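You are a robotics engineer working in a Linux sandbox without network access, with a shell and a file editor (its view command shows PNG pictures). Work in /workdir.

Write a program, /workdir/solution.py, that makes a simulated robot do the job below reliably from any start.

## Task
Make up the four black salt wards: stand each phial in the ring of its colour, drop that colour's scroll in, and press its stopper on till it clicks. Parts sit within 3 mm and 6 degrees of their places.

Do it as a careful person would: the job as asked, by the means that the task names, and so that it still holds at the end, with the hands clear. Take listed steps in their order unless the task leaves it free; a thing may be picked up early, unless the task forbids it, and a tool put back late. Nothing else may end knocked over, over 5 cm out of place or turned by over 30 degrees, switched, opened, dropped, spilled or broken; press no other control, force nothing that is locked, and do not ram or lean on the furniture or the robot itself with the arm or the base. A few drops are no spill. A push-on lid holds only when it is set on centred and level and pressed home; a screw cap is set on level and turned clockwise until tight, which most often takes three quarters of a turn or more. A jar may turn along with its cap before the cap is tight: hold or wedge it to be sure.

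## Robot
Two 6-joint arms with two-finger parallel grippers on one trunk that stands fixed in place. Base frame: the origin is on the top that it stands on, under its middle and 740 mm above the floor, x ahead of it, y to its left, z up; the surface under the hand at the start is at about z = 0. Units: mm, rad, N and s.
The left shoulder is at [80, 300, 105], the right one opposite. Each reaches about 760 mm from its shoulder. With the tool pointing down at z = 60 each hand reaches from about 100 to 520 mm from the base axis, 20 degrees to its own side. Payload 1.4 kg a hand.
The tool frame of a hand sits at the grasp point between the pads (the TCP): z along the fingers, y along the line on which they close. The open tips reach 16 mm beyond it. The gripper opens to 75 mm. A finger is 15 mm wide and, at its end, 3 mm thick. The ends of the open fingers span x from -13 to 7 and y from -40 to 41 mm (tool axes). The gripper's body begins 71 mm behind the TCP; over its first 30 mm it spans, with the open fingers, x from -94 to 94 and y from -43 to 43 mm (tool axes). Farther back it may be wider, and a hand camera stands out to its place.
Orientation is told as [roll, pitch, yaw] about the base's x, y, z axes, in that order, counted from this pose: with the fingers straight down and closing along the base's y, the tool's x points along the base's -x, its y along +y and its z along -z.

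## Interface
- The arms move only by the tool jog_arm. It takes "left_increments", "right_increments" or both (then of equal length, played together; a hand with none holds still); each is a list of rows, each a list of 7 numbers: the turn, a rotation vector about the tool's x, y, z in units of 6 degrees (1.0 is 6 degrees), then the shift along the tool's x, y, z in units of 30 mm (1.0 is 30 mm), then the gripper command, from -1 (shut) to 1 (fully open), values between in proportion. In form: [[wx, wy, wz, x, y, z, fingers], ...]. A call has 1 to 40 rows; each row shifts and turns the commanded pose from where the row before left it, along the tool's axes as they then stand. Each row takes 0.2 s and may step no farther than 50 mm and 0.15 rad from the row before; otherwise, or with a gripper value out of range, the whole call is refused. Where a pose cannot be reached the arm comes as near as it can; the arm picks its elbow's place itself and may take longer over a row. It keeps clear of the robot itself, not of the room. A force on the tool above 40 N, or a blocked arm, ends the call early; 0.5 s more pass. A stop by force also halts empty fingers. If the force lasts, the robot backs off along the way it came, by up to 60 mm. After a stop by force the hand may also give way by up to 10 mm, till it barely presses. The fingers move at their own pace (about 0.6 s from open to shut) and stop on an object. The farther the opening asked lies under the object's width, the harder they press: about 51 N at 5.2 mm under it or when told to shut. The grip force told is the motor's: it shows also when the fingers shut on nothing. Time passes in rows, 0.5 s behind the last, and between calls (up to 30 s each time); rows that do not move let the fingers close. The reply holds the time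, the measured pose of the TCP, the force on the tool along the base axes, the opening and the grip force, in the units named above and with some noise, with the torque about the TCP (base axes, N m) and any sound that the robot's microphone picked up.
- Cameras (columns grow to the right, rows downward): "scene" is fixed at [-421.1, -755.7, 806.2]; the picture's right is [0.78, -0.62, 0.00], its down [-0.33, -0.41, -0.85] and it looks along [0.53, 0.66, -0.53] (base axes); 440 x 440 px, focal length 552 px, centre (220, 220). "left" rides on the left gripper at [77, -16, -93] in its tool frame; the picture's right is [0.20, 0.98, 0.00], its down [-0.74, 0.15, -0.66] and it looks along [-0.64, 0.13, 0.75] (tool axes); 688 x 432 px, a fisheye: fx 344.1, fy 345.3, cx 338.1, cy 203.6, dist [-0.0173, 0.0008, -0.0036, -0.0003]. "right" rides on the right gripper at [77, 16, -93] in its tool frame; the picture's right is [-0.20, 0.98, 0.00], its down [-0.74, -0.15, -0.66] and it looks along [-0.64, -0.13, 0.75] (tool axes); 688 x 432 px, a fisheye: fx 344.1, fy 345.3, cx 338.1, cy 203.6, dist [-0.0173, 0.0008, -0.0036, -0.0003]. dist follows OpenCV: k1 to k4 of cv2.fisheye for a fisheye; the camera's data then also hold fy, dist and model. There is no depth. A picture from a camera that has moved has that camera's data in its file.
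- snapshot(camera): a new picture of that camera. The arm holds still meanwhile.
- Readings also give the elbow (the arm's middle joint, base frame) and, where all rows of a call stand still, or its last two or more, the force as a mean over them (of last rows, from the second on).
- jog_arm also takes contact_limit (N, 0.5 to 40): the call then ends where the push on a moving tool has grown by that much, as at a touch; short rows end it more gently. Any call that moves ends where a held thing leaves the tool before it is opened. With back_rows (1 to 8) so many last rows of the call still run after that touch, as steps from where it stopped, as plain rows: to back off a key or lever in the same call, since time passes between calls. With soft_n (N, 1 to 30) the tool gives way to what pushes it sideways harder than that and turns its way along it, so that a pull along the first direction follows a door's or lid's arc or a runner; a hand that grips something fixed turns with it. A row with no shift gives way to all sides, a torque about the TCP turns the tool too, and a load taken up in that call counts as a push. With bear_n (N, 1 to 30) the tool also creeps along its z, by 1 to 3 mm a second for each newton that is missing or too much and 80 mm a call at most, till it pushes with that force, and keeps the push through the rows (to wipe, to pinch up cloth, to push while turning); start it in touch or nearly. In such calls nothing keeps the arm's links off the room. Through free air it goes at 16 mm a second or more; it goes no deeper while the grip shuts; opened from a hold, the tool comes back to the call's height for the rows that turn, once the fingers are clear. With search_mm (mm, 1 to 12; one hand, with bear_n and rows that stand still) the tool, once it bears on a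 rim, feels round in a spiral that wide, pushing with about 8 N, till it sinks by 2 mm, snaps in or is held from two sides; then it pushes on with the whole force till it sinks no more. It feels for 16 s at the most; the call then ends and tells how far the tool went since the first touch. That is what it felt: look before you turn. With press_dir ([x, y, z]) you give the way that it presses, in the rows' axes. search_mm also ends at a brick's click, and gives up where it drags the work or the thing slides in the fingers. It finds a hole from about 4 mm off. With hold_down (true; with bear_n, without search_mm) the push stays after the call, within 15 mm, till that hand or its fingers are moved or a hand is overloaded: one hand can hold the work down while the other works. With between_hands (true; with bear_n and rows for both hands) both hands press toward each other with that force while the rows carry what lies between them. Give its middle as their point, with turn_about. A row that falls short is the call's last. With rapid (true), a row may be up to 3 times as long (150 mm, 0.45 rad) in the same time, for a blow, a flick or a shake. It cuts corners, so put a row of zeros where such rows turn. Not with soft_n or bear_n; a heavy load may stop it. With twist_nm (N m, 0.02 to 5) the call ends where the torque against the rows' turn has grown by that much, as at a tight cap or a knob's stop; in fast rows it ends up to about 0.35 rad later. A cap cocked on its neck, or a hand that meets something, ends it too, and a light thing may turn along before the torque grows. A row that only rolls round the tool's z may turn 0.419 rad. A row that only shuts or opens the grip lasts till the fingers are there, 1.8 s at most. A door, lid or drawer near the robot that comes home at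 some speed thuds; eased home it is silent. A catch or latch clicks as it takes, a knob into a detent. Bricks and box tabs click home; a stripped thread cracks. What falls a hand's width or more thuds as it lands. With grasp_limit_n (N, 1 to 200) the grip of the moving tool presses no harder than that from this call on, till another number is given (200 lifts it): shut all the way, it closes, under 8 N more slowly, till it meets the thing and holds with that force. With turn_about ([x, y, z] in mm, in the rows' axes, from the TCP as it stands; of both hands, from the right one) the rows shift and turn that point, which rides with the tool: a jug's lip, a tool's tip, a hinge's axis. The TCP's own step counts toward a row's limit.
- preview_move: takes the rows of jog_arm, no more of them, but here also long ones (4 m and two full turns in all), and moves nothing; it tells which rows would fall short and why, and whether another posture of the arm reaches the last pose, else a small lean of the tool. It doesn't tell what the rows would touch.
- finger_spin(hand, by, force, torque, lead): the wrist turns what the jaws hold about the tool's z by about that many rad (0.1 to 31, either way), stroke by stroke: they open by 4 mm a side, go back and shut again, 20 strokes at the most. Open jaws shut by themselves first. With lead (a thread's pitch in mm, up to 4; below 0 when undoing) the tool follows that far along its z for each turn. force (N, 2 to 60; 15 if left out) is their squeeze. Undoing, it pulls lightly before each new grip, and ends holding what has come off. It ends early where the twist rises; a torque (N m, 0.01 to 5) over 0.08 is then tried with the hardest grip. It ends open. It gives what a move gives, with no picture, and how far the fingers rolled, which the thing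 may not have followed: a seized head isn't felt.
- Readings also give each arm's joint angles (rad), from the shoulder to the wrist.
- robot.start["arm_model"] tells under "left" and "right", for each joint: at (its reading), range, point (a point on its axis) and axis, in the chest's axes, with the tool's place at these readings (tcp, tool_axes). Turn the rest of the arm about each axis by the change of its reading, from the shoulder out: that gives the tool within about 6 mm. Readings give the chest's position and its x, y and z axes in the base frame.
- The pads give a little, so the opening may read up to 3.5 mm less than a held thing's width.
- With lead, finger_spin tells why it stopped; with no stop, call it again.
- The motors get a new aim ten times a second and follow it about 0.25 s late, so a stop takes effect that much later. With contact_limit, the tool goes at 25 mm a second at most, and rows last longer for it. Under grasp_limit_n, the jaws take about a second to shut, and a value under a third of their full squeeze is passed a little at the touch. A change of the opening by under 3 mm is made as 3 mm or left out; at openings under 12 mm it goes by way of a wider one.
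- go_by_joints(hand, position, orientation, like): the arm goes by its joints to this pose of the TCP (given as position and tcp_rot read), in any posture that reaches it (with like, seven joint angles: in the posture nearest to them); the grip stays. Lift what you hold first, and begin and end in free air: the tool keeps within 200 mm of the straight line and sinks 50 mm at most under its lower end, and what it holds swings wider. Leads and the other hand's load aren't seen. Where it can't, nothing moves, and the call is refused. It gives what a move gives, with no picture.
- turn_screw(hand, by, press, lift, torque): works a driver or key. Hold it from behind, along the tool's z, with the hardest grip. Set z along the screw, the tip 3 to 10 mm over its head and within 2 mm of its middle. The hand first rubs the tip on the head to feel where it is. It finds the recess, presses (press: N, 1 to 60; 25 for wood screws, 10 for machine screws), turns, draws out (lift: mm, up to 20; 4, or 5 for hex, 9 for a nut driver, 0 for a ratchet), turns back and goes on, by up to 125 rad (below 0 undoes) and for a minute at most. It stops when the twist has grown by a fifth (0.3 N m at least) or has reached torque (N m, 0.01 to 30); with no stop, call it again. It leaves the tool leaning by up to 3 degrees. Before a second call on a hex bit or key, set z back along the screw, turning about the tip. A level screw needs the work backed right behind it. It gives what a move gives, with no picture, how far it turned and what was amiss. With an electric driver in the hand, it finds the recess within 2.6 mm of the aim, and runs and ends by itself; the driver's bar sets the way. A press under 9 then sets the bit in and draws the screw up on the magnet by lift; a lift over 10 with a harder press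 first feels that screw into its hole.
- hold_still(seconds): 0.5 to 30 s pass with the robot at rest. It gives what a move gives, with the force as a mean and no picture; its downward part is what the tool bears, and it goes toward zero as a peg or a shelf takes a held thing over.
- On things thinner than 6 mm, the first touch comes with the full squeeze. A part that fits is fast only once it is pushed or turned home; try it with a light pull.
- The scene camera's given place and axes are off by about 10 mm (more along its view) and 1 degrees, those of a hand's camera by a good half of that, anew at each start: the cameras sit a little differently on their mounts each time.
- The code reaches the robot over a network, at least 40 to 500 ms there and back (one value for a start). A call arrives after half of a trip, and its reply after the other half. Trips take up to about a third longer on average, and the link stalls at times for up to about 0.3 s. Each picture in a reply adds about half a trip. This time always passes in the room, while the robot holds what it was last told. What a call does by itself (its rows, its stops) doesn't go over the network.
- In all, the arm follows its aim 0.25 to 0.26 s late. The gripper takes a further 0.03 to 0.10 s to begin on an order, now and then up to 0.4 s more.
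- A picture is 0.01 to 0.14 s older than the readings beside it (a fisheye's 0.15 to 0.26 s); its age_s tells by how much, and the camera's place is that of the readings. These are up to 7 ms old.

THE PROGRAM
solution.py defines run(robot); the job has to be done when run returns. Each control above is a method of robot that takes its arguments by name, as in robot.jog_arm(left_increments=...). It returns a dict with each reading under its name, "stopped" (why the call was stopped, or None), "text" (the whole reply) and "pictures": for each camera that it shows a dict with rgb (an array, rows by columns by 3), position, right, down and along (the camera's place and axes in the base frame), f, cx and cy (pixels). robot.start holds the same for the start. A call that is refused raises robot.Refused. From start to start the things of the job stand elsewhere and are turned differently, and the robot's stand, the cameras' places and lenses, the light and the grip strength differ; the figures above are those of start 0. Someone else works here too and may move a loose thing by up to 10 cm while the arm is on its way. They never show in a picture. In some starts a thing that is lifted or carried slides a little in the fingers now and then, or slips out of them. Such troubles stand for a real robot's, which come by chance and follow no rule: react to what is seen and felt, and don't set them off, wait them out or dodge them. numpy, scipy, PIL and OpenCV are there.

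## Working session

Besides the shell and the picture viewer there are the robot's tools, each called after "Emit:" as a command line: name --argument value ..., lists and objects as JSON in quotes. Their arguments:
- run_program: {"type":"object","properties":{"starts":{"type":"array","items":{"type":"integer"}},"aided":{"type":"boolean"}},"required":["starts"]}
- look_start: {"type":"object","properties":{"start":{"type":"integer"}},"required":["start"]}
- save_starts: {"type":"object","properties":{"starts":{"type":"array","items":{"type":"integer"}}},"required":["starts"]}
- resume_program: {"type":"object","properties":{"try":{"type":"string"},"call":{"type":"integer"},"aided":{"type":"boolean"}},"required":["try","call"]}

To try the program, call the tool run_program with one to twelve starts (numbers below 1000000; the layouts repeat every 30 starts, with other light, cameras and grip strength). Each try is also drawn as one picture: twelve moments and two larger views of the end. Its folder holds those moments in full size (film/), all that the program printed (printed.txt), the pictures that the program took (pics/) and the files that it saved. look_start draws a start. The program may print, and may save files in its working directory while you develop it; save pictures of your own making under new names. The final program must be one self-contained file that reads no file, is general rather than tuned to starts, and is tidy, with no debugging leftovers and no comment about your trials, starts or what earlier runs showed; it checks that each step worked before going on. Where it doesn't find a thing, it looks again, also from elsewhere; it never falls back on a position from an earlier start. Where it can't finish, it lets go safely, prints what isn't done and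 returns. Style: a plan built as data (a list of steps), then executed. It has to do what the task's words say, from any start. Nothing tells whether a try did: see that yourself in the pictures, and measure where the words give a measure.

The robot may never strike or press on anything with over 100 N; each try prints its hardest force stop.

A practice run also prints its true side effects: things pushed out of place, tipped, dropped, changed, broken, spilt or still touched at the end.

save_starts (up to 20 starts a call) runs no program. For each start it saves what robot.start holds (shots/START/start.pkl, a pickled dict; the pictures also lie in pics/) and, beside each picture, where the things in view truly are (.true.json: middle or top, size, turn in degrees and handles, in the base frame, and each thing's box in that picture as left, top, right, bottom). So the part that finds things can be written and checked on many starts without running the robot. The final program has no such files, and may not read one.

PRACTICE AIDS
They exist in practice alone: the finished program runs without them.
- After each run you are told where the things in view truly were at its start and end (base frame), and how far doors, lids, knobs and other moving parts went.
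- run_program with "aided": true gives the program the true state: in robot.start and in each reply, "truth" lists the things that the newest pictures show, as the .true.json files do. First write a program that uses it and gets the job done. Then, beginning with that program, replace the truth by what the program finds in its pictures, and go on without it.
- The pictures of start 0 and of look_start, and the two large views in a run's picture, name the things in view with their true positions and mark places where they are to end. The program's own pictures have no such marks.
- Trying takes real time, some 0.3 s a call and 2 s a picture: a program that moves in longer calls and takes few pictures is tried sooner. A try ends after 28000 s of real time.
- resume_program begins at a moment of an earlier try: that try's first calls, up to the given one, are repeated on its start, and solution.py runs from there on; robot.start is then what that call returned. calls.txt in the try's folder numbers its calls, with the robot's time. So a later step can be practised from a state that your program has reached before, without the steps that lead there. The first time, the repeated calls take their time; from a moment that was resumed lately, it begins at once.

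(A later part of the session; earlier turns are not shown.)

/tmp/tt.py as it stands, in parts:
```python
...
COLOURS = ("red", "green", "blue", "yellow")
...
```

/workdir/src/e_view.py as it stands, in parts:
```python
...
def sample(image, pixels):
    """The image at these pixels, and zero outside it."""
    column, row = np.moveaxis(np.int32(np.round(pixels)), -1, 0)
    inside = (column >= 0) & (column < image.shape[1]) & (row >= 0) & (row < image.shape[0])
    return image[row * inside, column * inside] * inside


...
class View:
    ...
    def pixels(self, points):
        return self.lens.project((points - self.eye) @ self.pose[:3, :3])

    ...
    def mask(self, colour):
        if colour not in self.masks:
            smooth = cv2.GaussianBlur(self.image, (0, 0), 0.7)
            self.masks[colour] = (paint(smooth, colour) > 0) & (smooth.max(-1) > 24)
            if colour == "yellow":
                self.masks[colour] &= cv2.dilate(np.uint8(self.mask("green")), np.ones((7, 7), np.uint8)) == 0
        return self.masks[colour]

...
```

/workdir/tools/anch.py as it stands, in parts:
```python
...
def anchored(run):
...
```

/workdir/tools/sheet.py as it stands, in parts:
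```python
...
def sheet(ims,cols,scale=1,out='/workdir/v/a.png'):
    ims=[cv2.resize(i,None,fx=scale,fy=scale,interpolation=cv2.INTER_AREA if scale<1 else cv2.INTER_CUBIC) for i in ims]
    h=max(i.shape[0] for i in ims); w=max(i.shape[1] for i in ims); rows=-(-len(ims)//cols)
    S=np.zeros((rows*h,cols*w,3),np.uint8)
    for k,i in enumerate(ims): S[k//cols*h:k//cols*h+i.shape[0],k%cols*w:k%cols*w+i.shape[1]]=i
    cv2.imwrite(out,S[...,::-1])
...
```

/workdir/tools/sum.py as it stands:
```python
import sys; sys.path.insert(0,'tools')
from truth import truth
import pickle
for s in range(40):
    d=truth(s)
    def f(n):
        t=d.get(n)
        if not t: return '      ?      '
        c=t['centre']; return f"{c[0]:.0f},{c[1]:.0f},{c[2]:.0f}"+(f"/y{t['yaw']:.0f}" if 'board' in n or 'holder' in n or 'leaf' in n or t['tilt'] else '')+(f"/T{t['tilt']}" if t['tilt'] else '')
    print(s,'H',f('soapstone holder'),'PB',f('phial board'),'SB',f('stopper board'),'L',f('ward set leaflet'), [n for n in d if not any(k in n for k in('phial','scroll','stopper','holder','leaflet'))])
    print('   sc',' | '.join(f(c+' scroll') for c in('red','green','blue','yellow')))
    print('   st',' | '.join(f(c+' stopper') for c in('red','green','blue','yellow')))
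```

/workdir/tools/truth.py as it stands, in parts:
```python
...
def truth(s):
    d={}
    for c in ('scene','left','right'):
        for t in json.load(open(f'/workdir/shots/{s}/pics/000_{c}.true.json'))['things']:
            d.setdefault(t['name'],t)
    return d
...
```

```bash
cd /workdir && cat src/g_world.py src/h_space.py && cat tools/t12.py tools/replay.py tools/rec.py tools/mini.py tools/S.py tools/ed.py tools/load.py tools/build.py exp/e1.py
```

```text
# ---------------------------------------------------------------- what lies on the table

def postures(kind):
    """The axes with which a part of this kind can lie at rest, other than upright."""
    turns = np.arange(0, np.pi if kind == "scroll" else 2 * np.pi, 20 * DEG)
    return [np.cos(tilt * DEG) * UP + np.sin(tilt * DEG) * way
            for tilt in TILTS[kind] for way in bearing(turns if tilt < 180 else turns[:1])]


def on_ray(view, pixel, kind, colour, floor):
    """An upright part on this floor whose colour shows at this pixel; None if that is off the table."""
    ray = view.rays(pixel)
    height = floor + rest_height(kind, UP) + np.mean([h for _, h in PATCHES[kind][0].profile])
    reach = (height - view.eye[2]) / min(ray[2], -1e-3)
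    return Thing.resting(kind, colour, view.eye + reach * ray, floor) if 0 < reach < 520 else None


class World:
    """The parts' poses, kept up to date from every picture."""

    def __init__(self, arms):
        self.arms = arms
        self.things, self.furniture = {}, {}
        self.views, self.sightings = [], []

    def others(self, thing):
        return [other for key, other in self.things.items() if key != (thing.kind, thing.colour)]

    def rough_sightings(self, view):
        """Upright parts that one picture shows by their shape alone, before the arms are calibrated."""
        clear = view.open
        for colour in COLOURS:
            for pixel, area in view.blobs(colour):
                guesses = []
                for kind in BODIES:
                    floor = np.mean(FLOORS[kind])
                    thing = on_ray(view, pixel, kind, colour, floor)
                    if thing is None or view.overlap(thing, clear)[1] < 0.9 or (kind != "ring" and view.on_paper(pixel, area)):
                        continue
                    scale = np.sqrt(view.render(thing, PATCHES[kind][0])[1].sum() / area)
                    if 0.85 < scale < 1.25:
                        thing.state = np.r_[view.eye + (thing.centre - view.eye) * scale, UP]
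                        thing.state[:3] += view.overlap(thing, clear)[2]
                        guesses.append((view.overlap(thing, clear)[0], thing))
                score, thing = max(guesses, key=lambda guess: guess[0], default=(0, None))
                sighting = view.measure(thing, clear, (4, 3, 2), (8, 8, 8, 0.06, 0.06)) if score > 0.7 else None
                if sighting:
                    yield sighting

    def calibrate(self):
        """A first fit of the arms' errors, from parts that several pictures agree on."""
        rough, agreed = [s for view in self.views for s in self.rough_sightings(view)], []
        for kind, colour in itertools.product(BODIES, COLOURS):
            same = [s for s in rough if (s.thing.kind, s.thing.colour) == (kind, colour)]
            groups = [[t for t in same if np.linalg.norm(t.thing.centre - s.thing.centre) < 45] for s in same]
            group = max(groups, key=len, default=[])
            if len(group) > 1:
                thing = Thing.resting(kind, colour, np.median([s.thing.centre for s in group], 0), np.mean(FLOORS[kind]))
                thing.spread[2] += np.ptp(FLOORS[kind])
                agreed += [replace(s, thing=thing) for s in group]
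        for tolerance in (60, 20, 8, 4) if agreed else ():
            adjust(self.arms, agreed, 2, tolerance)
        for view in self.views:
            view.pose = view.arm.true_tool(view.q, view.ways, view.slack) @ view.arm.mount
        return agreed

    def support(self, thing, views):
        """How strongly these pictures speak for the thing; it is nudged to where they show it."""
        verdicts = [view.overlap(thing, view.open) for view in views]
        shifts = [shift for match, share, shift in verdicts if share > 0.9 and match > 0.3]
        if shifts:
            thing.state = thing.expected = thing.state + np.r_[np.median(shifts, 0), 0, 0, 0]
            verdicts = [view.overlap(thing, view.open) for view in views]
        seen = [(match, share) for match, share, _ in verdicts if share > 0.5]
        return sum(match * share for match, share in seen) / (sum(share for _, share in seen) + 0.1)

    def behind_leaflet(self, eye, point):
        line = np.linspace(eye, point, 40)
        return "leaflet" in self.furniture and self.furniture["leaflet"].distance(line).min() < -3

    def seeds(self, kind, colour, views):
        """Upright guesses for the part at each patch of its colour that nothing else accounts for."""
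        known = [thing for key, thing in self.things.items() if key[1] == colour and key[0] != kind]
        for view in views:
            taken = [view.pixels(thing.silhouette(view.eye)) for thing in known]
            for (pixel, area), floor in itertools.product(view.blobs(colour), FLOORS[kind]):
                thing = on_ray(view, pixel, kind, colour, floor)
                if thing is None or self.behind_leaflet(view.eye, thing.centre):
                    continue
                if all(cv2.pointPolygonTest(np.float32(shape), pixel, False) < 0 for shape in taken):
                    if 0.35 < area / max(view.render(thing, PATCHES[kind][0])[1].sum(), 1) < 1.6:
                        yield thing, floor

    def find(self, kind, colour, views):
        """The pose of a part that fits these pictures best, and how well it fits."""
        def nearest(thing):
            facing = [view for view in views if sample(view.open, view.pixels(thing.centre))]
            return sorted(facing, key=lambda view: np.linalg.norm(view.eye - thing.centre))[:6]

        seeds = []
        for thing, floor in self.seeds(kind, colour, views):
            if all(np.linalg.norm(thing.centre - other.centre) > 5 for _, other, _ in seeds):
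                seeds.append((self.support(thing, nearest(thing)), thing, floor))
        seeds.sort(key=lambda seed: -seed[0])
        guesses = [(score, thing) for score, thing, _ in seeds]
        for _, seed, floor in seeds[:4] if seeds and seeds[0][0] < 0.85 else ():
            for axis in postures(kind):
                thing = Thing.resting(kind, colour, seed.centre, floor, axis)
                guesses.append((self.support(thing, nearest(seed)), thing))
        return max(guesses, key=lambda guess: guess[0], default=(0, None))

    def sight(self, view, thing):
        """The thing as this picture shows it, if it is about where it should be."""
        if np.linalg.norm(thing.centre - view.eye) > 450 or view.overlap(thing, view.open)[0] < 0.25:
            return None
        return view.measure(thing, view.clear(thing, self.others(thing)), (4, 2.5, 2))

    def refit(self):
        """Measure every part anew in every picture so far."""
        sightings = [self.sight(view, thing) for view in self.views for thing in self.things.values()]
        self.sightings = [sighting for sighting in sightings if sighting]
        adjust(self.arms, self.sightings, 3)
# ---------------------------------------------------------------- free space

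@dataclass
class Box:
    pose: np.ndarray
    size: np.ndarray

    def distance(self, points):
        beyond = abs((points - self.pose[:3, 3]) @ self.pose[:3, :3]) - self.size / 2
        return np.linalg.norm(np.maximum(beyond, 0), axis=-1) + np.minimum(beyond.max(-1), 0)


@dataclass
class Rod:
    centre: np.ndarray
    axis: np.ndarray
    radius: float
    length: float

    @classmethod
    def round(cls, thing):
        radii, heights = np.transpose(BODIES[thing.kind])
        return cls(thing.centre + thing.axis * (heights.min() + heights.max()) / 2, thing.axis, radii.max(), np.ptp(heights))

    def distance(self, points):
        offset = points - self.centre
        along = offset @ self.axis
        out = np.sqrt(np.maximum((offset ** 2).sum(-1) - along ** 2, 0)) - self.radius
        over = abs(along) - self.length / 2
        return np.hypot(np.maximum(out, 0), np.maximum(over, 0)) + np.minimum(np.maximum(out, over), 0)

    def balls(self):
        reach = max(self.length / 2 - 0.6 * self.radius, 0)
        heights = np.linspace(-reach, reach, int(2 * reach / self.radius) + 2)
        return np.array([[*(self.centre + height * self.axis), self.radius] for height in heights])


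def hand_balls(width):
    """Balls (x, y, z, radius) that fill the gripper and its camera, in the tool frame."""
    balls = []
    for z, radius in ((14.6, 1.5), (10.5, 2), (5.5, 2.4), (-0.5, 2.9), (-8, 3.6), (-17, 5), (-29, 7.5), (-44, 11)):
        near, far = 6.3 - radius, -5.4 - 0.9 * (15.6 - z) + 1.3 * radius
        for x in np.linspace(near, far, int((near - far) / max(2 * radius, 6)) + 2):
            balls += [[x, side * (width / 2 + radius), z, radius] for side in (1, -1)]
    reach = max(30, width / 2 + 12)
    balls += [[x, y, -57, 17] for x in (-80, -56, -32, -8) for y in (-reach, 0, reach)]
    balls += [[-44, 0, -95, 36], [-44, 0, -135, 40], [10, 0, -130, 14], [38, 0, -122, 14], [80, 12, -98, 21], [80, -12, -98, 21]]
    return np.array(balls)


def arm_balls(arm, q, width, load=None):
    """The middles and radii of balls that fill an arm and its load, for an array of joint angles."""
    balls = hand_balls(width) if load is None else np.vstack([hand_balls(width), Rod.round(load).balls()])
    joints = arm.chain.forward(q)[1]
    links = [joints[:, k] + share * (joints[:, k + 1] - joints[:, k]) for k in (1, 2) for share in (0.25, 0.5, 0.75, 1)]
    links = np.stack(links + [joints[:, 4], joints[:, 5]], 1)
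    return np.hstack([apply(arm.true_tool(q, 0), balls[:, :3]), links]), np.r_[balls[:, 3], np.full(links.shape[1], 50)]


def mosaic(views, grid):
    """The table's colour from above, as the logarithms of red over green and of green over blue."""
    layers = []
    for view in views:
        pixels = np.float32(view.pixels(grid))
        level = np.log(cv2.remap(view.image, pixels, None, cv2.INTER_LINEAR) + np.float32(6))
        unseen = (sample(view.open, pixels) == 0) | (np.linalg.norm(grid - view.eye, axis=-1) > 560)
        layers.append(np.where(unseen[..., None], np.nan, level[..., :2] - level[..., 1:]))
    layers = np.sort(layers, 0)
    middle = np.maximum(np.isfinite(layers).sum(0, keepdims=True) - 1, 0) // 2
    return np.moveaxis(np.take_along_axis(layers, middle, 0)[0], -1, 0)


def best_fit(layer, grid, template, yaws):
    """Where a template, a function of the offset from its middle, fits a map best, and how well."""
    steps = np.arange(-75, 76) * (grid[1, 0, 0] - grid[0, 0, 0])
    offsets = np.stack(np.meshgrid(steps, steps, [0], indexing="ij"), -1)[:, :, 0]
    fits = []
    for yaw in yaws:
        kernel = np.float32(template(offsets @ turn(yaw * UP)))
        match = cv2.filter2D(np.float32(layer), -1, kernel / kernel[kernel > 0].sum(), borderType=cv2.BORDER_CONSTANT)
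        fits.append((match.max(), frame(turn(yaw * UP), grid.reshape(-1, 3)[match.argmax()])))
    return max(fits, key=lambda fit: fit[0])


def find_furniture(views):
    """The two boards and the leaflet, as far as the pictures show them."""
    grid = np.stack(np.meshgrid(np.arange(60, 720, 3.0), np.arange(-750, 690, 3.0), [BOARD_TOP], indexing="ij"), -1)[:, :, 0]
    redness, yellowness = mosaic(views, grid)
    paper = (yellowness < 0.17) & (abs(redness) < 0.12)
    pale = np.nan_to_num(np.clip((np.nanmedian(redness[yellowness > 0.25]) - redness) / 0.12, 0, 1)) * ~paper
    found = {}

    def step(distance):
        return np.clip(-distance / 2, -1, 1) * (abs(distance) < 10)

    for name, size in BOARDS.items():
        rim = Box(np.eye(4), size + 1e3 * UP)
        score, pose = best_fit(pale, grid, lambda p: step(rim.distance(p)), np.arange(0, 180, 1.5) * DEG)
        if score > 0.3:
            found[name] = Box(shifted(pose, -UP * size[2] / 2), size)
            pale *= found[name].distance(grid) > 6
    score, pose = best_fit(paper, grid, lambda p: step(-p[..., 0]) * (abs(p[..., 1]) < LEAFLET[1] / 2), np.arange(-30, 30) * DEG)
    if score > 0.3:
        middle = frame(turn([0, LEAFLET_LEAN, 0])) @ frame(position=[LEAFLET[0] / 2, 0, LEAFLET[2] / 2 - BOARD_TOP])
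        found["leaflet"] = Box(pose @ middle, LEAFLET)
    return found
from replay import *
import pickle
def compare(W,T):
    P=[];Q=[];N=[]
    for (k,c),th in W.things.items():
        t=T.get(str(th))
        if t: P.append(th.centre-th.axis*{'stopper':2.5,'scroll':-.8}.get(k,0)); Q.append(t['centre']); N.append(th)
    R=[th.centre for (k,c),th in W.things.items() if k=='ring']
    if len(R)==4: P.append(np.mean(R,0)-16*UP); Q.append(T['soapstone holder']['centre']); N.append('holder')
    P=np.array(P);Q=np.array(Q)
    f=lambda x:((P-[350,0,0])@turn(UP*x[2]/400).T+[350+x[0],x[1],0]-Q)
    x=least_squares(lambda x:f(x).ravel(),np.zeros(3),loss='cauchy').x
    return x,dict(zip(map(str,N),f(x)))
if __name__=='__main__':
  for run in sys.argv[1:] or RUNS:
    W,T,C=replay(run); t=time.time(); S=W.calibrate(); sc={}; W.furniture=find_furniture(W.views)
    for n,b in W.furniture.items():
        tt=T.get(n if n!='leaflet' else 'ward set leaflet'); 
        if tt and n=='leaflet': print('    leaflet foot',apply(b.pose,np.array([-20,0,-141.]))-tt['centre']+96.5*bearing((tt['yaw']+90)*DEG),end=' ')
        elif tt: print('    ',n,b.pose[:3,3]-tt['centre'],end=' ')
        if tt: print('%.1f'%((np.arctan2(b.pose[1,0],b.pose[0,0])/DEG-tt['yaw']-90+90)%180-90),end=';')
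    print()
    for kind in('ring','phial','stopper','scroll'):
        for c in COLOURS:
            s,th=W.find(kind,c,W.views); sc[kind,c]=s
            if s>.5: W.things[kind,c]=th
    t1=time.time(); W.refit(); W.refit(); S=W.sightings
    x,E=compare(W,T)
    print(run,'%.1fs %.1fs'%(t1-t,time.time()-t1),len(S),'misfit',np.percentile([s.misfit for s in S],[50,90,100]),'gauge',x)
    for k in sc:
        th=W.things.get(k); t=T.get(f'{k[1]} {k[0]}',{})
        if th is None: print('  MISSING',k,round(sc[k],2),t); continue
        e=E.get(str(th),np.zeros(3)); tilt=np.degrees(np.arccos(th.axis[2]))
        if sc[k]<.72 or abs(e).max()>1.5 or t.get('tilt') or tilt>3: print('  ',th,round(sc[k],2),e.round(1),'n',sum(s.thing is th for s in S),'tilt %.0f'%tilt,t.get('tilt'))
    if 0: print(a.hand[0],show(a).ravel().round(1),(a.true_tool(a.chain.home,0)-a.chain.tcp)[:3,3]+[*x[:2],0])
from S import *
import time
def alltruth(C,s):
    T={}
    for n,kw,r in C:
        for t in r.get('truth',[]): T.setdefault(t['name'],t)
    for k,t in truth(s%30).items(): T.setdefault(k,t)
    return T
def replay(run,upto=10**9):
    C=load(run); st=C[0][2]; arms=[ArmModel(h,st) for h in HANDS]; W=World(arms)
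    for n,kw,r in C[1:upto]:
        if n=='snapshot':
            a=arms[HANDS.index(kw['camera'])]; W.views.append(View(r['pictures'][a.hand],a))
        else:
            for a in arms: a.note(r)
    ok=[a.find_fingers([v for v in W.views if v.arm is a]) for a in arms]
    if not all(ok): print('FINGERS',ok)
    for v in W.views: v.pose=v.arm.true_tool(v.q,v.ways)@v.arm.mount
    return W,alltruth(C,int(run.split('start')[1])),C
def show(a): return (a.errors/np.where((np.arange(5)[:, None] > 2) & (np.arange(6) < 3), 1, DEG))
import pickle as _pickle
class Recorder:
    def __init__(self, robot):
        self._r = robot; self.start = robot.start; self.Refused = robot.Refused
        self.calls = [('start', {}, self._slim(robot.start))]
    def _slim(self, r):
        r = dict(r)
        r['pictures'] = {c: {**p, 'rgb': cv2.imencode('.png', p['rgb'])[1]} for c, p in r.get('pictures', {}).items()}
        return r
    def __getattr__(self, name):
        f = getattr(self._r, name)
        def call(**kw):
            r = f(**kw); self.calls.append((name, kw, self._slim(r))); return r
        return call
    def save(self):
        _pickle.dump(self.calls, open('calls.pkl', 'wb'))
def log(*a):
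    with open('log.txt', 'a') as f: print(*a, file=f)
class Mini:
    def __init__(s, robot, hand):
        s.robot, s.hand = robot, hand
        s.chain = Chain(robot.start['arm_model'][hand], np.array(robot.start['chest position'])); s.take(robot.start); s.cmd = s.read.copy(); s.g = 1.0
    def take(s, r):
        s.r = r; s.read = frame(Rotation.from_euler('xyz', r[s.hand+'_tcp_rot']).as_matrix() @ np.diag([-1., 1, -1]), r[s.hand+'_position']); s.q = np.array(r[s.hand+'_joint angles'])[s.chain.used]
    def follow(s, poses, **kw):
        rows = []
        for T in poses:
            d = np.linalg.inv(s.cmd) @ T; rows.append([*map(float, rotvec(d[:3, :3]) / (6*DEG)), *map(float, d[:3, 3] / 30), s.g]); s.cmd = T
        for k in range(0, len(rows), 40): s.take(s.robot.jog_arm(**{s.hand+'_increments': rows[k:k+40]}, **kw))
        return s.r
    def go(s, T, pad=1):
        q0, q1 = s.chain.inverse(np.array([s.cmd, T])); assert s.chain.slack(q1) > 0, q1
        n = int(max(np.abs(q1-q0).max()/0.09, np.linalg.norm(T[:3,3]-s.cmd[:3,3])/35, np.linalg.norm(rotvec(T[:3,:3].T@s.cmd[:3,:3]))/0.1))+2
        P = s.chain.forward(q0+np.linspace(0,1,n+1)[1:,None]*(q1-q0))[0]; P[-1] = T
        return s.follow(list(P)+[T]*pad)
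    def polar(s, az, r, z, lean=0, spin=0):
        p = s.chain.base+[r*np.cos(az*DEG), r*np.sin(az*DEG), z]
        return frame(attitude((az+spin)*DEG, lean*DEG), p)
# from S import *  -> everything in src/
import glob as _g,sys as _s,sys
_s.path.insert(0,'/workdir/tools')
for _f in sorted(_g.glob('/workdir/src/[a-y]_*.py')): exec(compile(open(_f).read(),_f,'exec'))
from load import load
from sheet import sheet
from truth import truth
np.set_printoptions(precision=2,suppress=True,linewidth=200)
RUNS=['007_start%d'%s for s in (94,95,101,102,103,107,108,116)]
def rep(f,a,b,n=1):
    f='/workdir/src/'+f if '/' not in f else f
    s=open(f).read(); assert s.count(a)>=1,('not found',f,a[:60]); assert n==0 or s.count(a)==n,('count',s.count(a),a[:60]); open(f,'w').write(s.replace(a,b))
def between(f,a,b,new):
    f='/workdir/src/'+f; s=open(f).read(); i=s.index(a); j=s.index(b,i+1) if b else len(s); open(f,'w').write(s[:i]+new+s[j:])
import pickle,cv2,glob
def load(run):
    run=glob.glob(f'/workdir/runs/{run}*')[0] if '/' not in run else run
    C=pickle.load(open(run+'/calls.pkl','rb'))
    for n,kw,r in C:
        for p in r.get('pictures',{}).values(): p['rgb']=cv2.imdecode(p['rgb'],cv2.IMREAD_COLOR)
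    return C
import glob,sys
parts=[open(f).read().rstrip('\n') for f in sorted(glob.glob('/workdir/src/[a-y]_*.py'))]
extra=[open(f).read().rstrip('\n') for f in sys.argv[1:]]
src='\n\n\n'.join(parts+extra)+'\n'
compile(src,'solution.py','exec')
open('/workdir/solution.py','w').write(src)
print(src.count('\n'),'lines')
def run(robot):
    robot=Recorder(robot)
    try:
        R=Mini(robot,'right')
        R.go(R.polar(0,330,160,15)); R.go(R.polar(20,400,150,20))
        def step(d,pad=0):
            T=shifted(R.cmd,d); R.follow([T]*(1+pad)); qc=R.chain.inverse(R.cmd[None])[0]; qr=R.chain.inverse(R.read[None])[0]
            log(d,pad,'err',np.round(R.read[:3,3]-R.cmd[:3,3],1),'lag',np.round((qr-qc)/DEG,2),'pos',np.round(R.read[:3,3],1),R.r['t'],R.r['right_contact_force'])
        for k in range(3): step([0,0,0],3)
        for d in ([0,1,0],[0,-1,0],[1,0,0],[-1,0,0],[0,0,-1],[0,0,1]):
            for k in range(8): step(d)
        for d in ([0,0,-10],[0,0,-10],[0,0,-10],[0,0,10],[0,0,10],[0,5,0],[0,-5,0]): step(d); step([0,0,0],2)
    finally:
        robot.save()
```

```bash
cd /workdir && python3 tools/sum.py; cat tools/truth.py tools/anch.py tools/sheet.py; python3 -c "
import sys; sys.path.insert(0,'tools')
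from truth import truth
for k,v in truth(0).items(): print(v)"
```

```text
0 H 338,138,16/y-5 PB 348,401,9/y-92 SB 360,-159,9/y-90 L 612,151,133/y-91 ['purple t-shirt']
   sc 188,-72,18 | 445,-171,36 | 341,-46,18 | 410,-274,18
   st 342,-232,30 | 519,-170,13/y-74/T64 |       ?       | 449,-113,30
1 H 251,66,16/y32 PB 307,349,9/y-92 SB 417,-253,9/y-98 L 580,86,133/y-90 []
   sc 290,-149,18 | 443,-305,36 | 443,-201,36 | 413,-353,8/y172/T90
   st 534,-255,30 | 510,-147,12/y-119/T180 | 297,-235,30 | 486,-352,12
2 H 299,128,16/y38 PB 352,408,9/y-92 SB 360,-159,9/y-90 L 627,145,133/y-89 []
   sc 191,-80,18 | 329,-289,18 | 491,-148,36 | 446,-195,36
   st 342,-69,12 | 405,-54,12 | 247,-165,30 | 472,-61,12
3 H 368,29,16/y-2 PB 360,391,9/y-90 SB 360,-159,9/y-90 L 617,116,133/y-90 []
   sc 226,-74,18 | 337,-164,36 | 307,-132,36 | 296,-67,18
   st 359,-284,12 | 456,-249,12 | 302,-224,30 | 448,-98,30
4 H 345,122,16/y-60 PB 351,412,9/y-86 SB 335,-160,9/y-95 L       ?       ['purple t-shirt']
   sc 288,-30,18 | 413,-192,36 | 393,-263,8/y-5/T90 | 485,-196,18
   st 455,-287,12 | 349,-215,30 | 221,-167,30 | 505,-142,13/y84/T90
5 H 360,72,16/y50 PB 345,430,9/y-84 SB 334,-146,9/y-94 L 616,40,133/y-91 ['purple t-shirt']
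   sc       ?       | 418,-275,18 | 399,-192,36 | 341,-141,36
   st 477,-271,12 | 509,-124,16/y-101/T131 | 270,-201,30 | 345,-268,12
6 H 349,-98,16/y25 PB 357,191,9/y-91 SB 360,-359,9/y-90 L 632,-74,133/y-90 []
   sc 157,-235,18 | 479,-489,18 | 353,-463,18 | 467,-250,18
   st 387,-338,30 | 317,-245,12 | 211,-482,12 | 423,-260,12
7 H 327,102,16/y-37 PB 360,391,9/y-90 SB 349,-157,9/y-90 L       ?       ['purple t-shirt']
   sc 195,-57,8/y22/T90 | 376,-105,36 | 304,-151,36 | 333,-53,18
   st 373,-202,30 | 428,-127,30 | 157,-177,12 | 464,-263,12
8 H 438,117,16/y-77 PB 348,398,9/y-87 SB 360,-159,9/y-90 L       ?       ['purple t-shirt']
   sc 291,-100,36 | 439,-133,36 | 320,-43,18 | 495,-245,18
   st 449,-218,30 | 419,-264,12 | 177,-201,12 | 444,-38,12
9 H 360,142,16/y5 PB 347,393,9/y-86 SB 327,-119,9/y-89 L       ?       ['purple t-shirt']
   sc 230,-19,8/y1/T90 | 262,-75,36 | 422,-34,18 | 379,-191,36
   st 363,-256,12 | 434,-213,12 | 266,-146,30 | 278,-30,12
10 H 307,54,16/y14 PB 360,341,9/y-90 SB 360,-209,9/y-90 L 617,112,133/y-90 []
   sc 190,-171,8/y90/T90 | 359,-177,36 | 340,-143,36 | 357,-108,18
   st 511,-311,12 | 454,-103,12 | 264,-335,12 | 328,-227,30
11 H 341,134,16/y176 PB 332,380,9/y-84 SB 360,-159,9/y-90 L 626,129,133/y-89 ['purple t-shirt']
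   sc 179,-53,18 | 314,-62,18 | 501,-196,36 | 374,-166,36
   st 447,-109,30 | 428,-176,30 |       ?       | 333,-288,12
12 H 388,-162,16/y83 PB 345,128,9/y-86 SB 360,-459,9/y-90 L       ?       ['purple t-shirt']
   sc 206,-361,18 | 421,-506,36 | 420,-349,18 | 439,-466,36
   st 460,-556,13/y-3/T63 | 395,-570,12 | 196,-558,12 | 308,-364,12
13 H 363,-166,16/y-75 PB 351,96,9/y-94 SB 327,-414,9/y-79 L       ?       ['purple t-shirt']
   sc 215,-365,36 | 313,-579,18 | 335,-450,36 | 426,-309,18
   st 359,-501,12 | 513,-387,12/y-53/T180 | 184,-563,12 | 286,-418,30
14 H 369,148,16/y-16 PB 345,407,9/y-98 SB 350,-175,9/y-91 L 617,116,133/y-90 []
   sc 160,-85,18 | 493,-59,18 | 415,-280,18 | 381,-78,8/y179/T90
   st 494,-162,30 | 316,-151,30 | 222,-183,30 | 356,-38,12
15 H 419,113,16/y107 PB 360,391,9/y-90 SB 360,-159,9/y-90 L 632,140,133/y-90 []
   sc 287,-104,36 | 446,-285,18 | 416,-47,18 | 453,-246,18
   st 385,-259,12 | 305,-263,13/y177/T90 | 197,-208,12 | 394,-159,30
16 H 368,87,16/y-47 PB 354,387,9/y-89 SB 338,-141,9/y-91 L       ?       ['purple t-shirt']
   sc 215,-40,8/y179/T90 | 442,-264,18 | 332,-135,36 | 475,-113,36
   st 388,-265,12 | 340,-178,30 | 196,-192,30 | 381,-110,30
17 H 328,-29,16/y-164 PB 310,191,9/y-90 SB 296,-380,9/y-97 L 577,-86,133/y-89 []
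   sc 228,-244,18 | 272,-475,8/y-7/T90 | 265,-375,36 | 306,-389,36
   st 232,-466,12 | 333,-287,13/y28/T63 | 121,-450,12 | 405,-290,13/y175/T90
18 H 329,61,16/y-26 PB 360,391,9/y-90 SB 427,-219,9/y-96 L 617,116,133/y-90 []
   sc 302,-133,36 | 482,-265,36 | 494,-200,36 | 396,-316,8/y-6/T90
   st 452,-153,30 | 557,-350,12/y-107/T180 | 195,-180,12 | 399,-113,13/y-12/T90
19 H 376,-16,16/y-128 PB 349,268,9/y-84 SB 360,-309,9/y-90 L 617,-34,133/y-90 []
   sc 227,-181,18 | 308,-416,18 | 426,-278,36 | 477,-341,36
   st 465,-435,12 | 414,-210,12 | 201,-418,12 | 497,-273,30
20 H 302,113,16/y174 PB 348,404,9/y-94 SB 360,-159,9/y-90 L 626,133,133/y-89 []
   sc 162,-75,18 | 338,-57,18 | 365,-132,36 | 451,-44,18
   st 429,-118,30 | 321,-139,30 | 238,-284,12 | 412,-281,12
21 H 358,-145,16/y177 PB 354,204,9/y-89 SB 360,-359,9/y-90 L 627,-84,133/y-89 []
   sc 240,-271,18 | 472,-245,18 | 403,-400,36 | 381,-445,18
   st 491,-466,12 | 454,-285,30 | 263,-360,30 | 310,-413,30
22 H 352,85,16/y77 PB 354,410,9/y-91 SB 360,-159,9/y-90 L 630,131,133/y-89 []
   sc 192,-82,18 | 398,-62,18 | 455,-275,18 | 357,-103,36
   st 471,-127,30 | 333,-281,12 | 168,-159,12 | 380,-146,30
23 H 422,15,16/y83 PB 360,291,9/y-90 SB 356,-272,9/y-87 L 622,46,133/y-89 ['purple t-shirt']
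   sc       ?       | 401,-384,18 | 433,-132,18 | 309,-388,18
   st 341,-149,12 | 455,-253,30 | 262,-285,30 | 453,-178,13/y-64/T64
24 H 346,121,16/y5 PB 355,389,9/y-91 SB 434,-246,9/y-90 L 622,123,133/y-89 []
   sc 158,-94,18 | 500,-268,36 | 361,-62,18 | 555,-173,36
   st 394,-246,30 | 398,-53,12 | 267,-235,13/y-93/T90 | 551,-268,30
25 H 352,71,16/y-5 PB 360,391,9/y-90 SB 360,-159,9/y-90 L 617,116,133/y-90 ['purple t-shirt']
   sc 274,-102,36 | 358,-94,36 | 437,-69,18 | 436,-246,18
   st 549,-162,12/y-34/T180 | 366,-141,30 |       ?       | 383,-279,12
26 H 341,40,16/y-155 PB 350,398,9/y-95 SB 360,-159,9/y-90 L 617,116,133/y-90 []
   sc 179,-91,18 | 305,-187,36 | 314,-86,36 | 464,-58,8/y0/T90
   st 420,-41,12/y-79/T180 | 337,-272,12 | 157,-187,12 | 487,-281,12
27 H 305,83,16/y47 PB 358,354,9/y-90 SB 348,-202,9/y-89 L 628,110,133/y-91 []
   sc 208,-107,8/y-178/T90 | 407,-129,36 | 332,-85,18 | 390,-301,8/y1/T90
   st 324,-294,12 | 444,-314,12 | 253,-215,30 | 328,-142,30
28 H 367,107,16/y-39 PB 348,401,9/y-91 SB 360,-159,9/y-90 L 620,145,133/y-91 []
   sc 226,-34,18 | 400,-64,18 | 362,-75,18 | 444,-249,18
   st 323,-162,30 | 497,-151,30 | 232,-224,30 | 479,-46,12
29 H 287,107,16/y134 PB 360,391,9/y-90 SB 367,-201,9/y-90 L 621,141,133/y-90 ['purple t-shirt']
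   sc 260,-68,18 | 368,-203,36 |       ?       | 307,-164,36
   st 303,-53,12 | 423,-232,30 | 206,-222,13/y112/T63 | 381,-40,12
30 H 338,138,16/y-5 PB 348,401,9/y-92 SB 360,-159,9/y-90 L 612,151,133/y-91 ['purple t-shirt']
   sc 188,-72,18 | 445,-171,36 | 341,-46,18 | 410,-274,18
   st 342,-232,30 | 519,-170,13/y-74/T64 |       ?       | 449,-113,30
31 H 251,66,16/y32 PB 307,349,9/y-92 SB 417,-253,9/y-98 L 580,86,133/y-90 []
   sc 290,-149,18 | 443,-305,36 | 443,-201,36 | 413,-353,8/y172/T90
   st 534,-255,30 | 510,-147,12/y-119/T180 | 297,-235,30 | 486,-352,12
32 H 299,128,16/y38 PB 352,408,9/y-92 SB 360,-159,9/y-90 L 627,145,133/y-89 []
   sc 191,-80,18 | 329,-289,18 | 491,-148,36 | 446,-195,36
   st 342,-69,12 | 405,-54,12 | 247,-165,30 | 472,-61,12
33 H 368,29,16/y-2 PB 360,391,9/y-90 SB 360,-159,9/y-90 L 617,116,133/y-90 []
   sc 226,-74,18 | 337,-164,36 | 307,-132,36 | 296,-67,18
   st 359,-284,12 | 456,-249,12 | 302,-224,30 | 448,-98,30
34 H 345,122,16/y-60 PB 351,412,9/y-86 SB 335,-160,9/y-95 L       ?       ['purple t-shirt']
   sc 288,-30,18 | 413,-192,36 | 393,-263,8/y-5/T90 | 485,-196,18
   st 455,-287,12 | 349,-215,30 | 221,-167,30 | 505,-142,13/y84/T90
35 H 360,72,16/y50 PB 345,430,9/y-84 SB 334,-146,9/y-94 L       ?       ['purple t-shirt']
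   sc 259,-66,36 | 418,-275,18 | 399,-192,36 | 341,-141,36
   st 477,-271,12 | 509,-124,16/y-101/T131 | 270,-201,30 | 345,-268,12
36 H 349,-98,16/y25 PB 357,191,9/y-91 SB 360,-359,9/y-90 L 632,-74,133/y-90 []
   sc 157,-235,18 | 479,-489,18 | 353,-463,18 | 467,-250,18
   st 387,-338,30 | 317,-245,12 | 211,-482,12 | 423,-260,12
37 H 327,102,16/y-37 PB 360,391,9/y-90 SB 349,-157,9/y-90 L       ?       ['purple t-shirt']
   sc 195,-57,8/y22/T90 | 376,-105,36 | 304,-151,36 | 333,-53,18
   st 373,-202,30 | 428,-127,30 | 157,-177,12 | 464,-263,12
38 H 438,117,16/y-77 PB 348,398,9/y-87 SB 360,-159,9/y-90 L       ?       ['purple t-shirt']
   sc 291,-100,36 | 439,-133,36 | 320,-43,18 | 495,-245,18
   st 449,-218,30 | 419,-264,12 | 177,-201,12 | 444,-38,12
39 H 360,142,16/y5 PB 347,393,9/y-86 SB 327,-119,9/y-89 L       ?       ['purple t-shirt']
   sc 230,-19,8/y1/T90 | 262,-75,36 | 422,-34,18 | 379,-191,36
   st 363,-256,12 | 434,-213,12 | 266,-146,30 | 278,-30,12
import json,glob
def truth(s):
    d={}
    for c in ('scene','left','right'):
        for t in json.load(open(f'/workdir/shots/{s}/pics/000_{c}.true.json'))['things']:
            d.setdefault(t['name'],t)
    return d
if __name__=='__main__':
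  for s in range(32):
    d=truth(s)
    print('---',s)
    for n in sorted(d,key=lambda n:n.split()[::-1]):
        t=d[n]
        print('  ',n,t['centre'],t.get('size'),t.get('yaw'),t.get('tilt'), {k:v for k,v in t.items() if k not in('name','centre','size','yaw','tilt','box','foot_top_z','corners','own_corners','neck','lies_open')} or '')
from replay import *
def truth_thing(name,t):
    c,k=name.split(); ax=UP.copy()
    if t['tilt']: return None
    th=Thing.resting(k,c,t['centre'],t['foot_top_z'][0]); th.spread[:3]=[.3,.3,.1]; return th
def anchored(run):
    W,T,C=replay(run); S=W.calibrate(); A=[]
    TT={tuple(n.split()[::-1]):truth_thing(n,t) for n,t in T.items() if n.split()[0] in COLOURS}
    for s in S:
        k=(s.thing.kind,s.thing.colour)
        if k[0]=='ring': A.append(s)
        elif TT.get(k) and np.linalg.norm(TT[k].centre-s.thing.centre)<35: A.append(replace(s,thing=TT[k]))
    for tol in(60,20,8,4): adjust(W.arms,A,2,tol)
    for v in W.views: v.pose=v.arm.true_tool(v.q,v.ways,v.slack)@v.arm.mount
    W.things={k:t for k,t in TT.items() if t}
    H=T['soapstone holder']; slots=[np.array(H['centre'])+16*UP+54*(i-1.5)*bearing(H['yaw']*DEG) for i in range(4)]
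    def sc(c,p): return sum(v.overlap(Thing('ring',c,p),v.open)[0] for v in W.views)
    M=np.array([[sc(c,p) for p in slots] for c in COLOURS]); perm=max(itertools.permutations(range(4)),key=lambda p:M[range(4),p].sum())
    for c,i in zip(COLOURS,perm): th=W.things['ring',c]=Thing('ring',c,slots[i]); th.spread[:3]=[.7,.7,.1]
    W.refit(); W.refit(); return W,T,C
if __name__=='__main__':
  import pickle
  px={}; E=[]
  for run in RUNS:
    W,T,C=anchored(run); S=W.sightings
    print(run,len(S),'misfit',np.percentile([s.misfit for s in S],[50,90,100]),'slack',np.std([v.slack for v in W.views],0)/DEG,'dev',np.abs([t.state-t.expected for t in W.things.values()]).max(0))
    for a in W.arms: print(a.hand[0],show(a).ravel().round(1),(a.true_tool(a.chain.home,0)-a.chain.tcp)[:3,3]); E.append(show(a))
    for v in W.views:
        for th in W.things.values():
            m,sh,_=v.overlap(th,v.clear(th,W.others(th)))
            if sh<.9 or np.linalg.norm(th.centre-v.eye)>400: continue
            for p in PATCHES[th.kind]:
                pix,dr=v.render(th,p); ok=sample(v.clear(th,W.others(th)),pix)>0; rgb=np.stack([sample(v.image[...,k],pix) for k in range(3)],-1)
                ins=cv2.erode(np.uint8(dr),np.ones((2,2) if p.white else (3,3)))>0; out=cv2.dilate(np.uint8(dr),np.ones((5,5)))==0
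                px.setdefault((th.kind,'white' if p.white else th.colour),[]).append((rgb[ins&ok],rgb[out&ok],run,v.arm.hand,any(s.view is v and s.thing is th for s in S)))
  print(np.mean(E,0),np.std(E,0),sep='\n'); pickle.dump(px,open('v/px.pkl','wb'))
import sys; sys.path.insert(0,'/workdir/tools')
from load import load
import numpy as np, cv2
def sheet(ims,cols,scale=1,out='/workdir/v/a.png'):
    ims=[cv2.resize(i,None,fx=scale,fy=scale,interpolation=cv2.INTER_AREA if scale<1 else cv2.INTER_CUBIC) for i in ims]
    h=max(i.shape[0] for i in ims); w=max(i.shape[1] for i in ims); rows=-(-len(ims)//cols)
    S=np.zeros((rows*h,cols*w,3),np.uint8)
    for k,i in enumerate(ims): S[k//cols*h:k//cols*h+i.shape[0],k%cols*w:k%cols*w+i.shape[1]]=i
    cv2.imwrite(out,S[...,::-1])
if __name__=='__main__':
    C=load(sys.argv[1]); P=[(i,p['rgb']) for i,(n,kw,r) in enumerate(C) if n=='snapshot' for p in r['pictures'].values()]
    a,b=int(sys.argv[2]),int(sys.argv[3]); ims=[]
    for i,im in P:
        if a<=i<=b:
            im=np.ascontiguousarray(im[::-1,::-1]); cv2.putText(im,str(i),(300,40),0,1.2,(0,255,255),3); ims.append(im)
    sheet(ims,int(sys.argv[4]),float(sys.argv[5]))
{'name': 'soapstone holder', 'centre': [338.0, 138.0, 16.0], 'size': [224.0, 68.0, 32.0], 'yaw': -5.0, 'tilt': 0, 'foot_top_z': [0.0, 32.0], 'box': [184, 219, 270, 268]}
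{'name': 'green phial', 'centre': [381.0, 440.0, 54.0], 'size': [25.0, 25.0, 100.0], 'yaw': -92.0, 'tilt': 0, 'foot_top_z': [4.0, 104.0], 'box': [169, 165, 178, 195]}
{'name': 'green scroll', 'centre': [445.0, -171.0, 36.0], 'size': [16.0, 16.0, 36.0], 'yaw': 102.0, 'tilt': 0, 'foot_top_z': [18.0, 54.0], 'box': [346, 269, 354, 285]}
{'name': 'yellow phial', 'centre': [249.0, 444.0, 54.0], 'size': [25.0, 25.0, 100.0], 'yaw': -92.0, 'tilt': 0, 'foot_top_z': [4.0, 104.0], 'box': [130, 178, 140, 209]}
{'name': 'yellow scroll', 'centre': [410.0, -274.0, 18.0], 'size': [16.0, 16.0, 36.0], 'yaw': 116.0, 'tilt': 0, 'foot_top_z': [0.0, 36.0], 'box': [371, 304, 381, 322]}
{'name': 'red phial', 'centre': [444.0, 348.0, 54.0], 'size': [25.0, 25.0, 100.0], 'yaw': -92.0, 'tilt': 0, 'foot_top_z': [4.0, 104.0], 'box': [205, 170, 214, 201]}
{'name': 'red scroll', 'centre': [188.0, -72.0, 18.0], 'size': [16.0, 16.0, 36.0], 'yaw': 101.0, 'tilt': 0, 'foot_top_z': [0.0, 36.0], 'box': [233, 299, 240, 316]}
{'name': 'blue phial', 'centre': [312.0, 352.0, 54.0], 'size': [25.0, 25.0, 100.0], 'yaw': -92.0, 'tilt': 0, 'foot_top_z': [4.0, 104.0], 'box': [166, 183, 177, 215]}
{'name': 'blue scroll', 'centre': [341.0, -46.0, 18.0], 'size': [16.0, 16.0, 36.0], 'yaw': -17.0, 'tilt': 0, 'foot_top_z': [0.0, 36.0], 'box': [275, 267, 282, 283]}
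{'name': 'green stopper', 'centre': [519.0, -170.0, 13.0], 'size': [27.0, 27.0, 23.0], 'yaw': -74.0, 'tilt': 64, 'foot_top_z': [-9.0, 35.0], 'box': [363, 266, 373, 277]}
{'name': 'yellow stopper', 'centre': [449.0, -113.0, 30.0], 'size': [27.0, 27.0, 23.0], 'yaw': 59.0, 'tilt': 0, 'foot_top_z': [18.0, 41.0]}
{'name': 'red stopper', 'centre': [342.0, -232.0, 30.0], 'size': [27.0, 27.0, 23.0], 'yaw': -147.0, 'tilt': 0, 'foot_top_z': [18.0, 41.0], 'box': [334, 304, 348, 319]}
{'name': 'phial board', 'centre': [348.0, 401.0, 9.0], 'size': [240.0, 290.0, 18.0], 'yaw': -92.0, 'tilt': 0, 'foot_top_z': [0.0, 18.0], 'box': [125, 173, 237, 242]}
{'name': 'stopper board', 'centre': [360.0, -159.0, 9.0], 'size': [150.0, 290.0, 18.0], 'yaw': -90.0, 'tilt': 0, 'foot_top_z': [0.0, 18.0], 'box': [249, 265, 387, 342]}
{'name': 'ward set leaflet', 'centre': [612.0, 151.0, 133.0], 'size': [420.0, 193.0, 265.0], 'yaw': -91.0, 'tilt': 0, 'foot_top_z': [0.0, 265.0], 'box': [226, 100, 385, 242]}
{'name': 'purple t-shirt', 'centre': [190.0, -490.0, 26.0], 'corners': [[99.0, -440.0, 10.0], [164.0, -606.0, 20.0], [331.0, -504.0, 6.0], [143.0, -381.0, 7.0]], 'top_z': 82.0, 'own_corners': [[102.0, -443.0, 2.0], [218.0, -561.0, 2.0], [237.0, -539.0, 16.0], [168.0, -416.0, 1.0]], 'lies_open': 0.2, 'neck': [297.0, -554.0, 8.0], 'box': [329, 381, 440, 440]}
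```

View /workdir/start0/pics/000_scene.png

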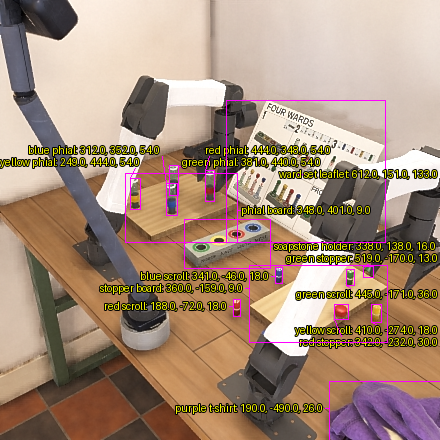

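```bash
cd /workdir && cat tools/t13.py; cat > tools/t15.py <<'EOF'
from anch import *
import pickle
ims=[]
for run in sys.argv[2:]:
    W,T,C=anchored(run)
    for c in COLOURS:
        t=T.get(f'{c} {sys.argv[1]}')
        if not t: continue
        p=np.array(t['centre'],float)
        vs=sorted([v for v in W.views if sample(v.open,v.pixels(p))],key=lambda v:np.linalg.norm(v.eye-p))[:2]
        for v in vs:
            u=np.int32(v.pixels(p)); pad=cv2.copyMakeBorder(v.image,40,40,40,40,0); m=cv2.copyMakeBorder(np.uint8(v.mask(c))*255,40,40,40,40,0)
            a=pad[u[1]+5:u[1]+75,u[0]+5:u[0]+75][::-1,::-1]; b=np.repeat(m[u[1]+5:u[1]+75,u[0]+5:u[0]+75][::-1,::-1,None],3,2)
            ims.append(np.ascontiguousarray(np.vstack([a,b])))
sheet(ims,8,2)
EOF
cd tools && python3 t15.py scroll 007_start94 007_start107 007_start116
```

```text
from replay import *
ims=[]
COL=dict(red=(255,0,0),green=(0,255,0),blue=(0,0,255),yellow=(255,255,0))
for run,idx in (('007_start116',(4,7,8)),('007_start95',(6,8,13)),('007_start107',(4,7,8))):
    W,T,C=replay(run)
    for i in idx:
        v=W.views[i]; im=v.image.copy(); im[v.open==0]//=2
        big=cv2.resize(im,None,fx=2,fy=2,interpolation=cv2.INTER_CUBIC)
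        for c in COLOURS:
            cs,_=cv2.findContours(cv2.resize(np.uint8(v.mask(c)),None,fx=2,fy=2,interpolation=cv2.INTER_NEAREST),cv2.RETR_LIST,cv2.CHAIN_APPROX_NONE)
            cv2.drawContours(big,cs,-1,(255,0,255) if c in('yellow','red') else (0,255,255),1)
        ims.append(big[::-1,::-1][150:,100:-100])
sheet(ims,3,0.55)
```

View /workdir/v/a.png

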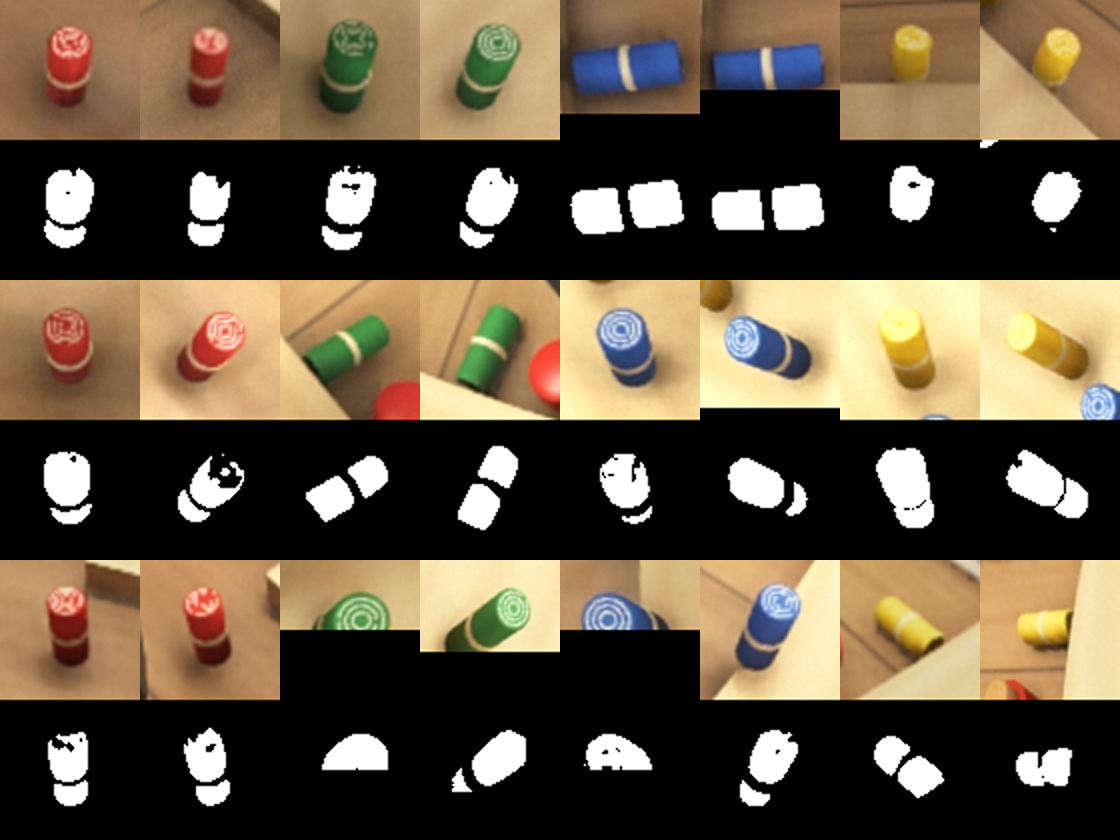

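```bash
cd /workdir/tools && sed -i 's/if not t: continue/if not t or (sys.argv[1]=="stopper" and not t["tilt"]): continue/; s/\[:2\]$/[:4]/' t15.py && python3 t15.py stopper 007_start94 007_start95 007_start102 007_start103 007_start107 007_start108 007_start116
```

```text
(no output)
```

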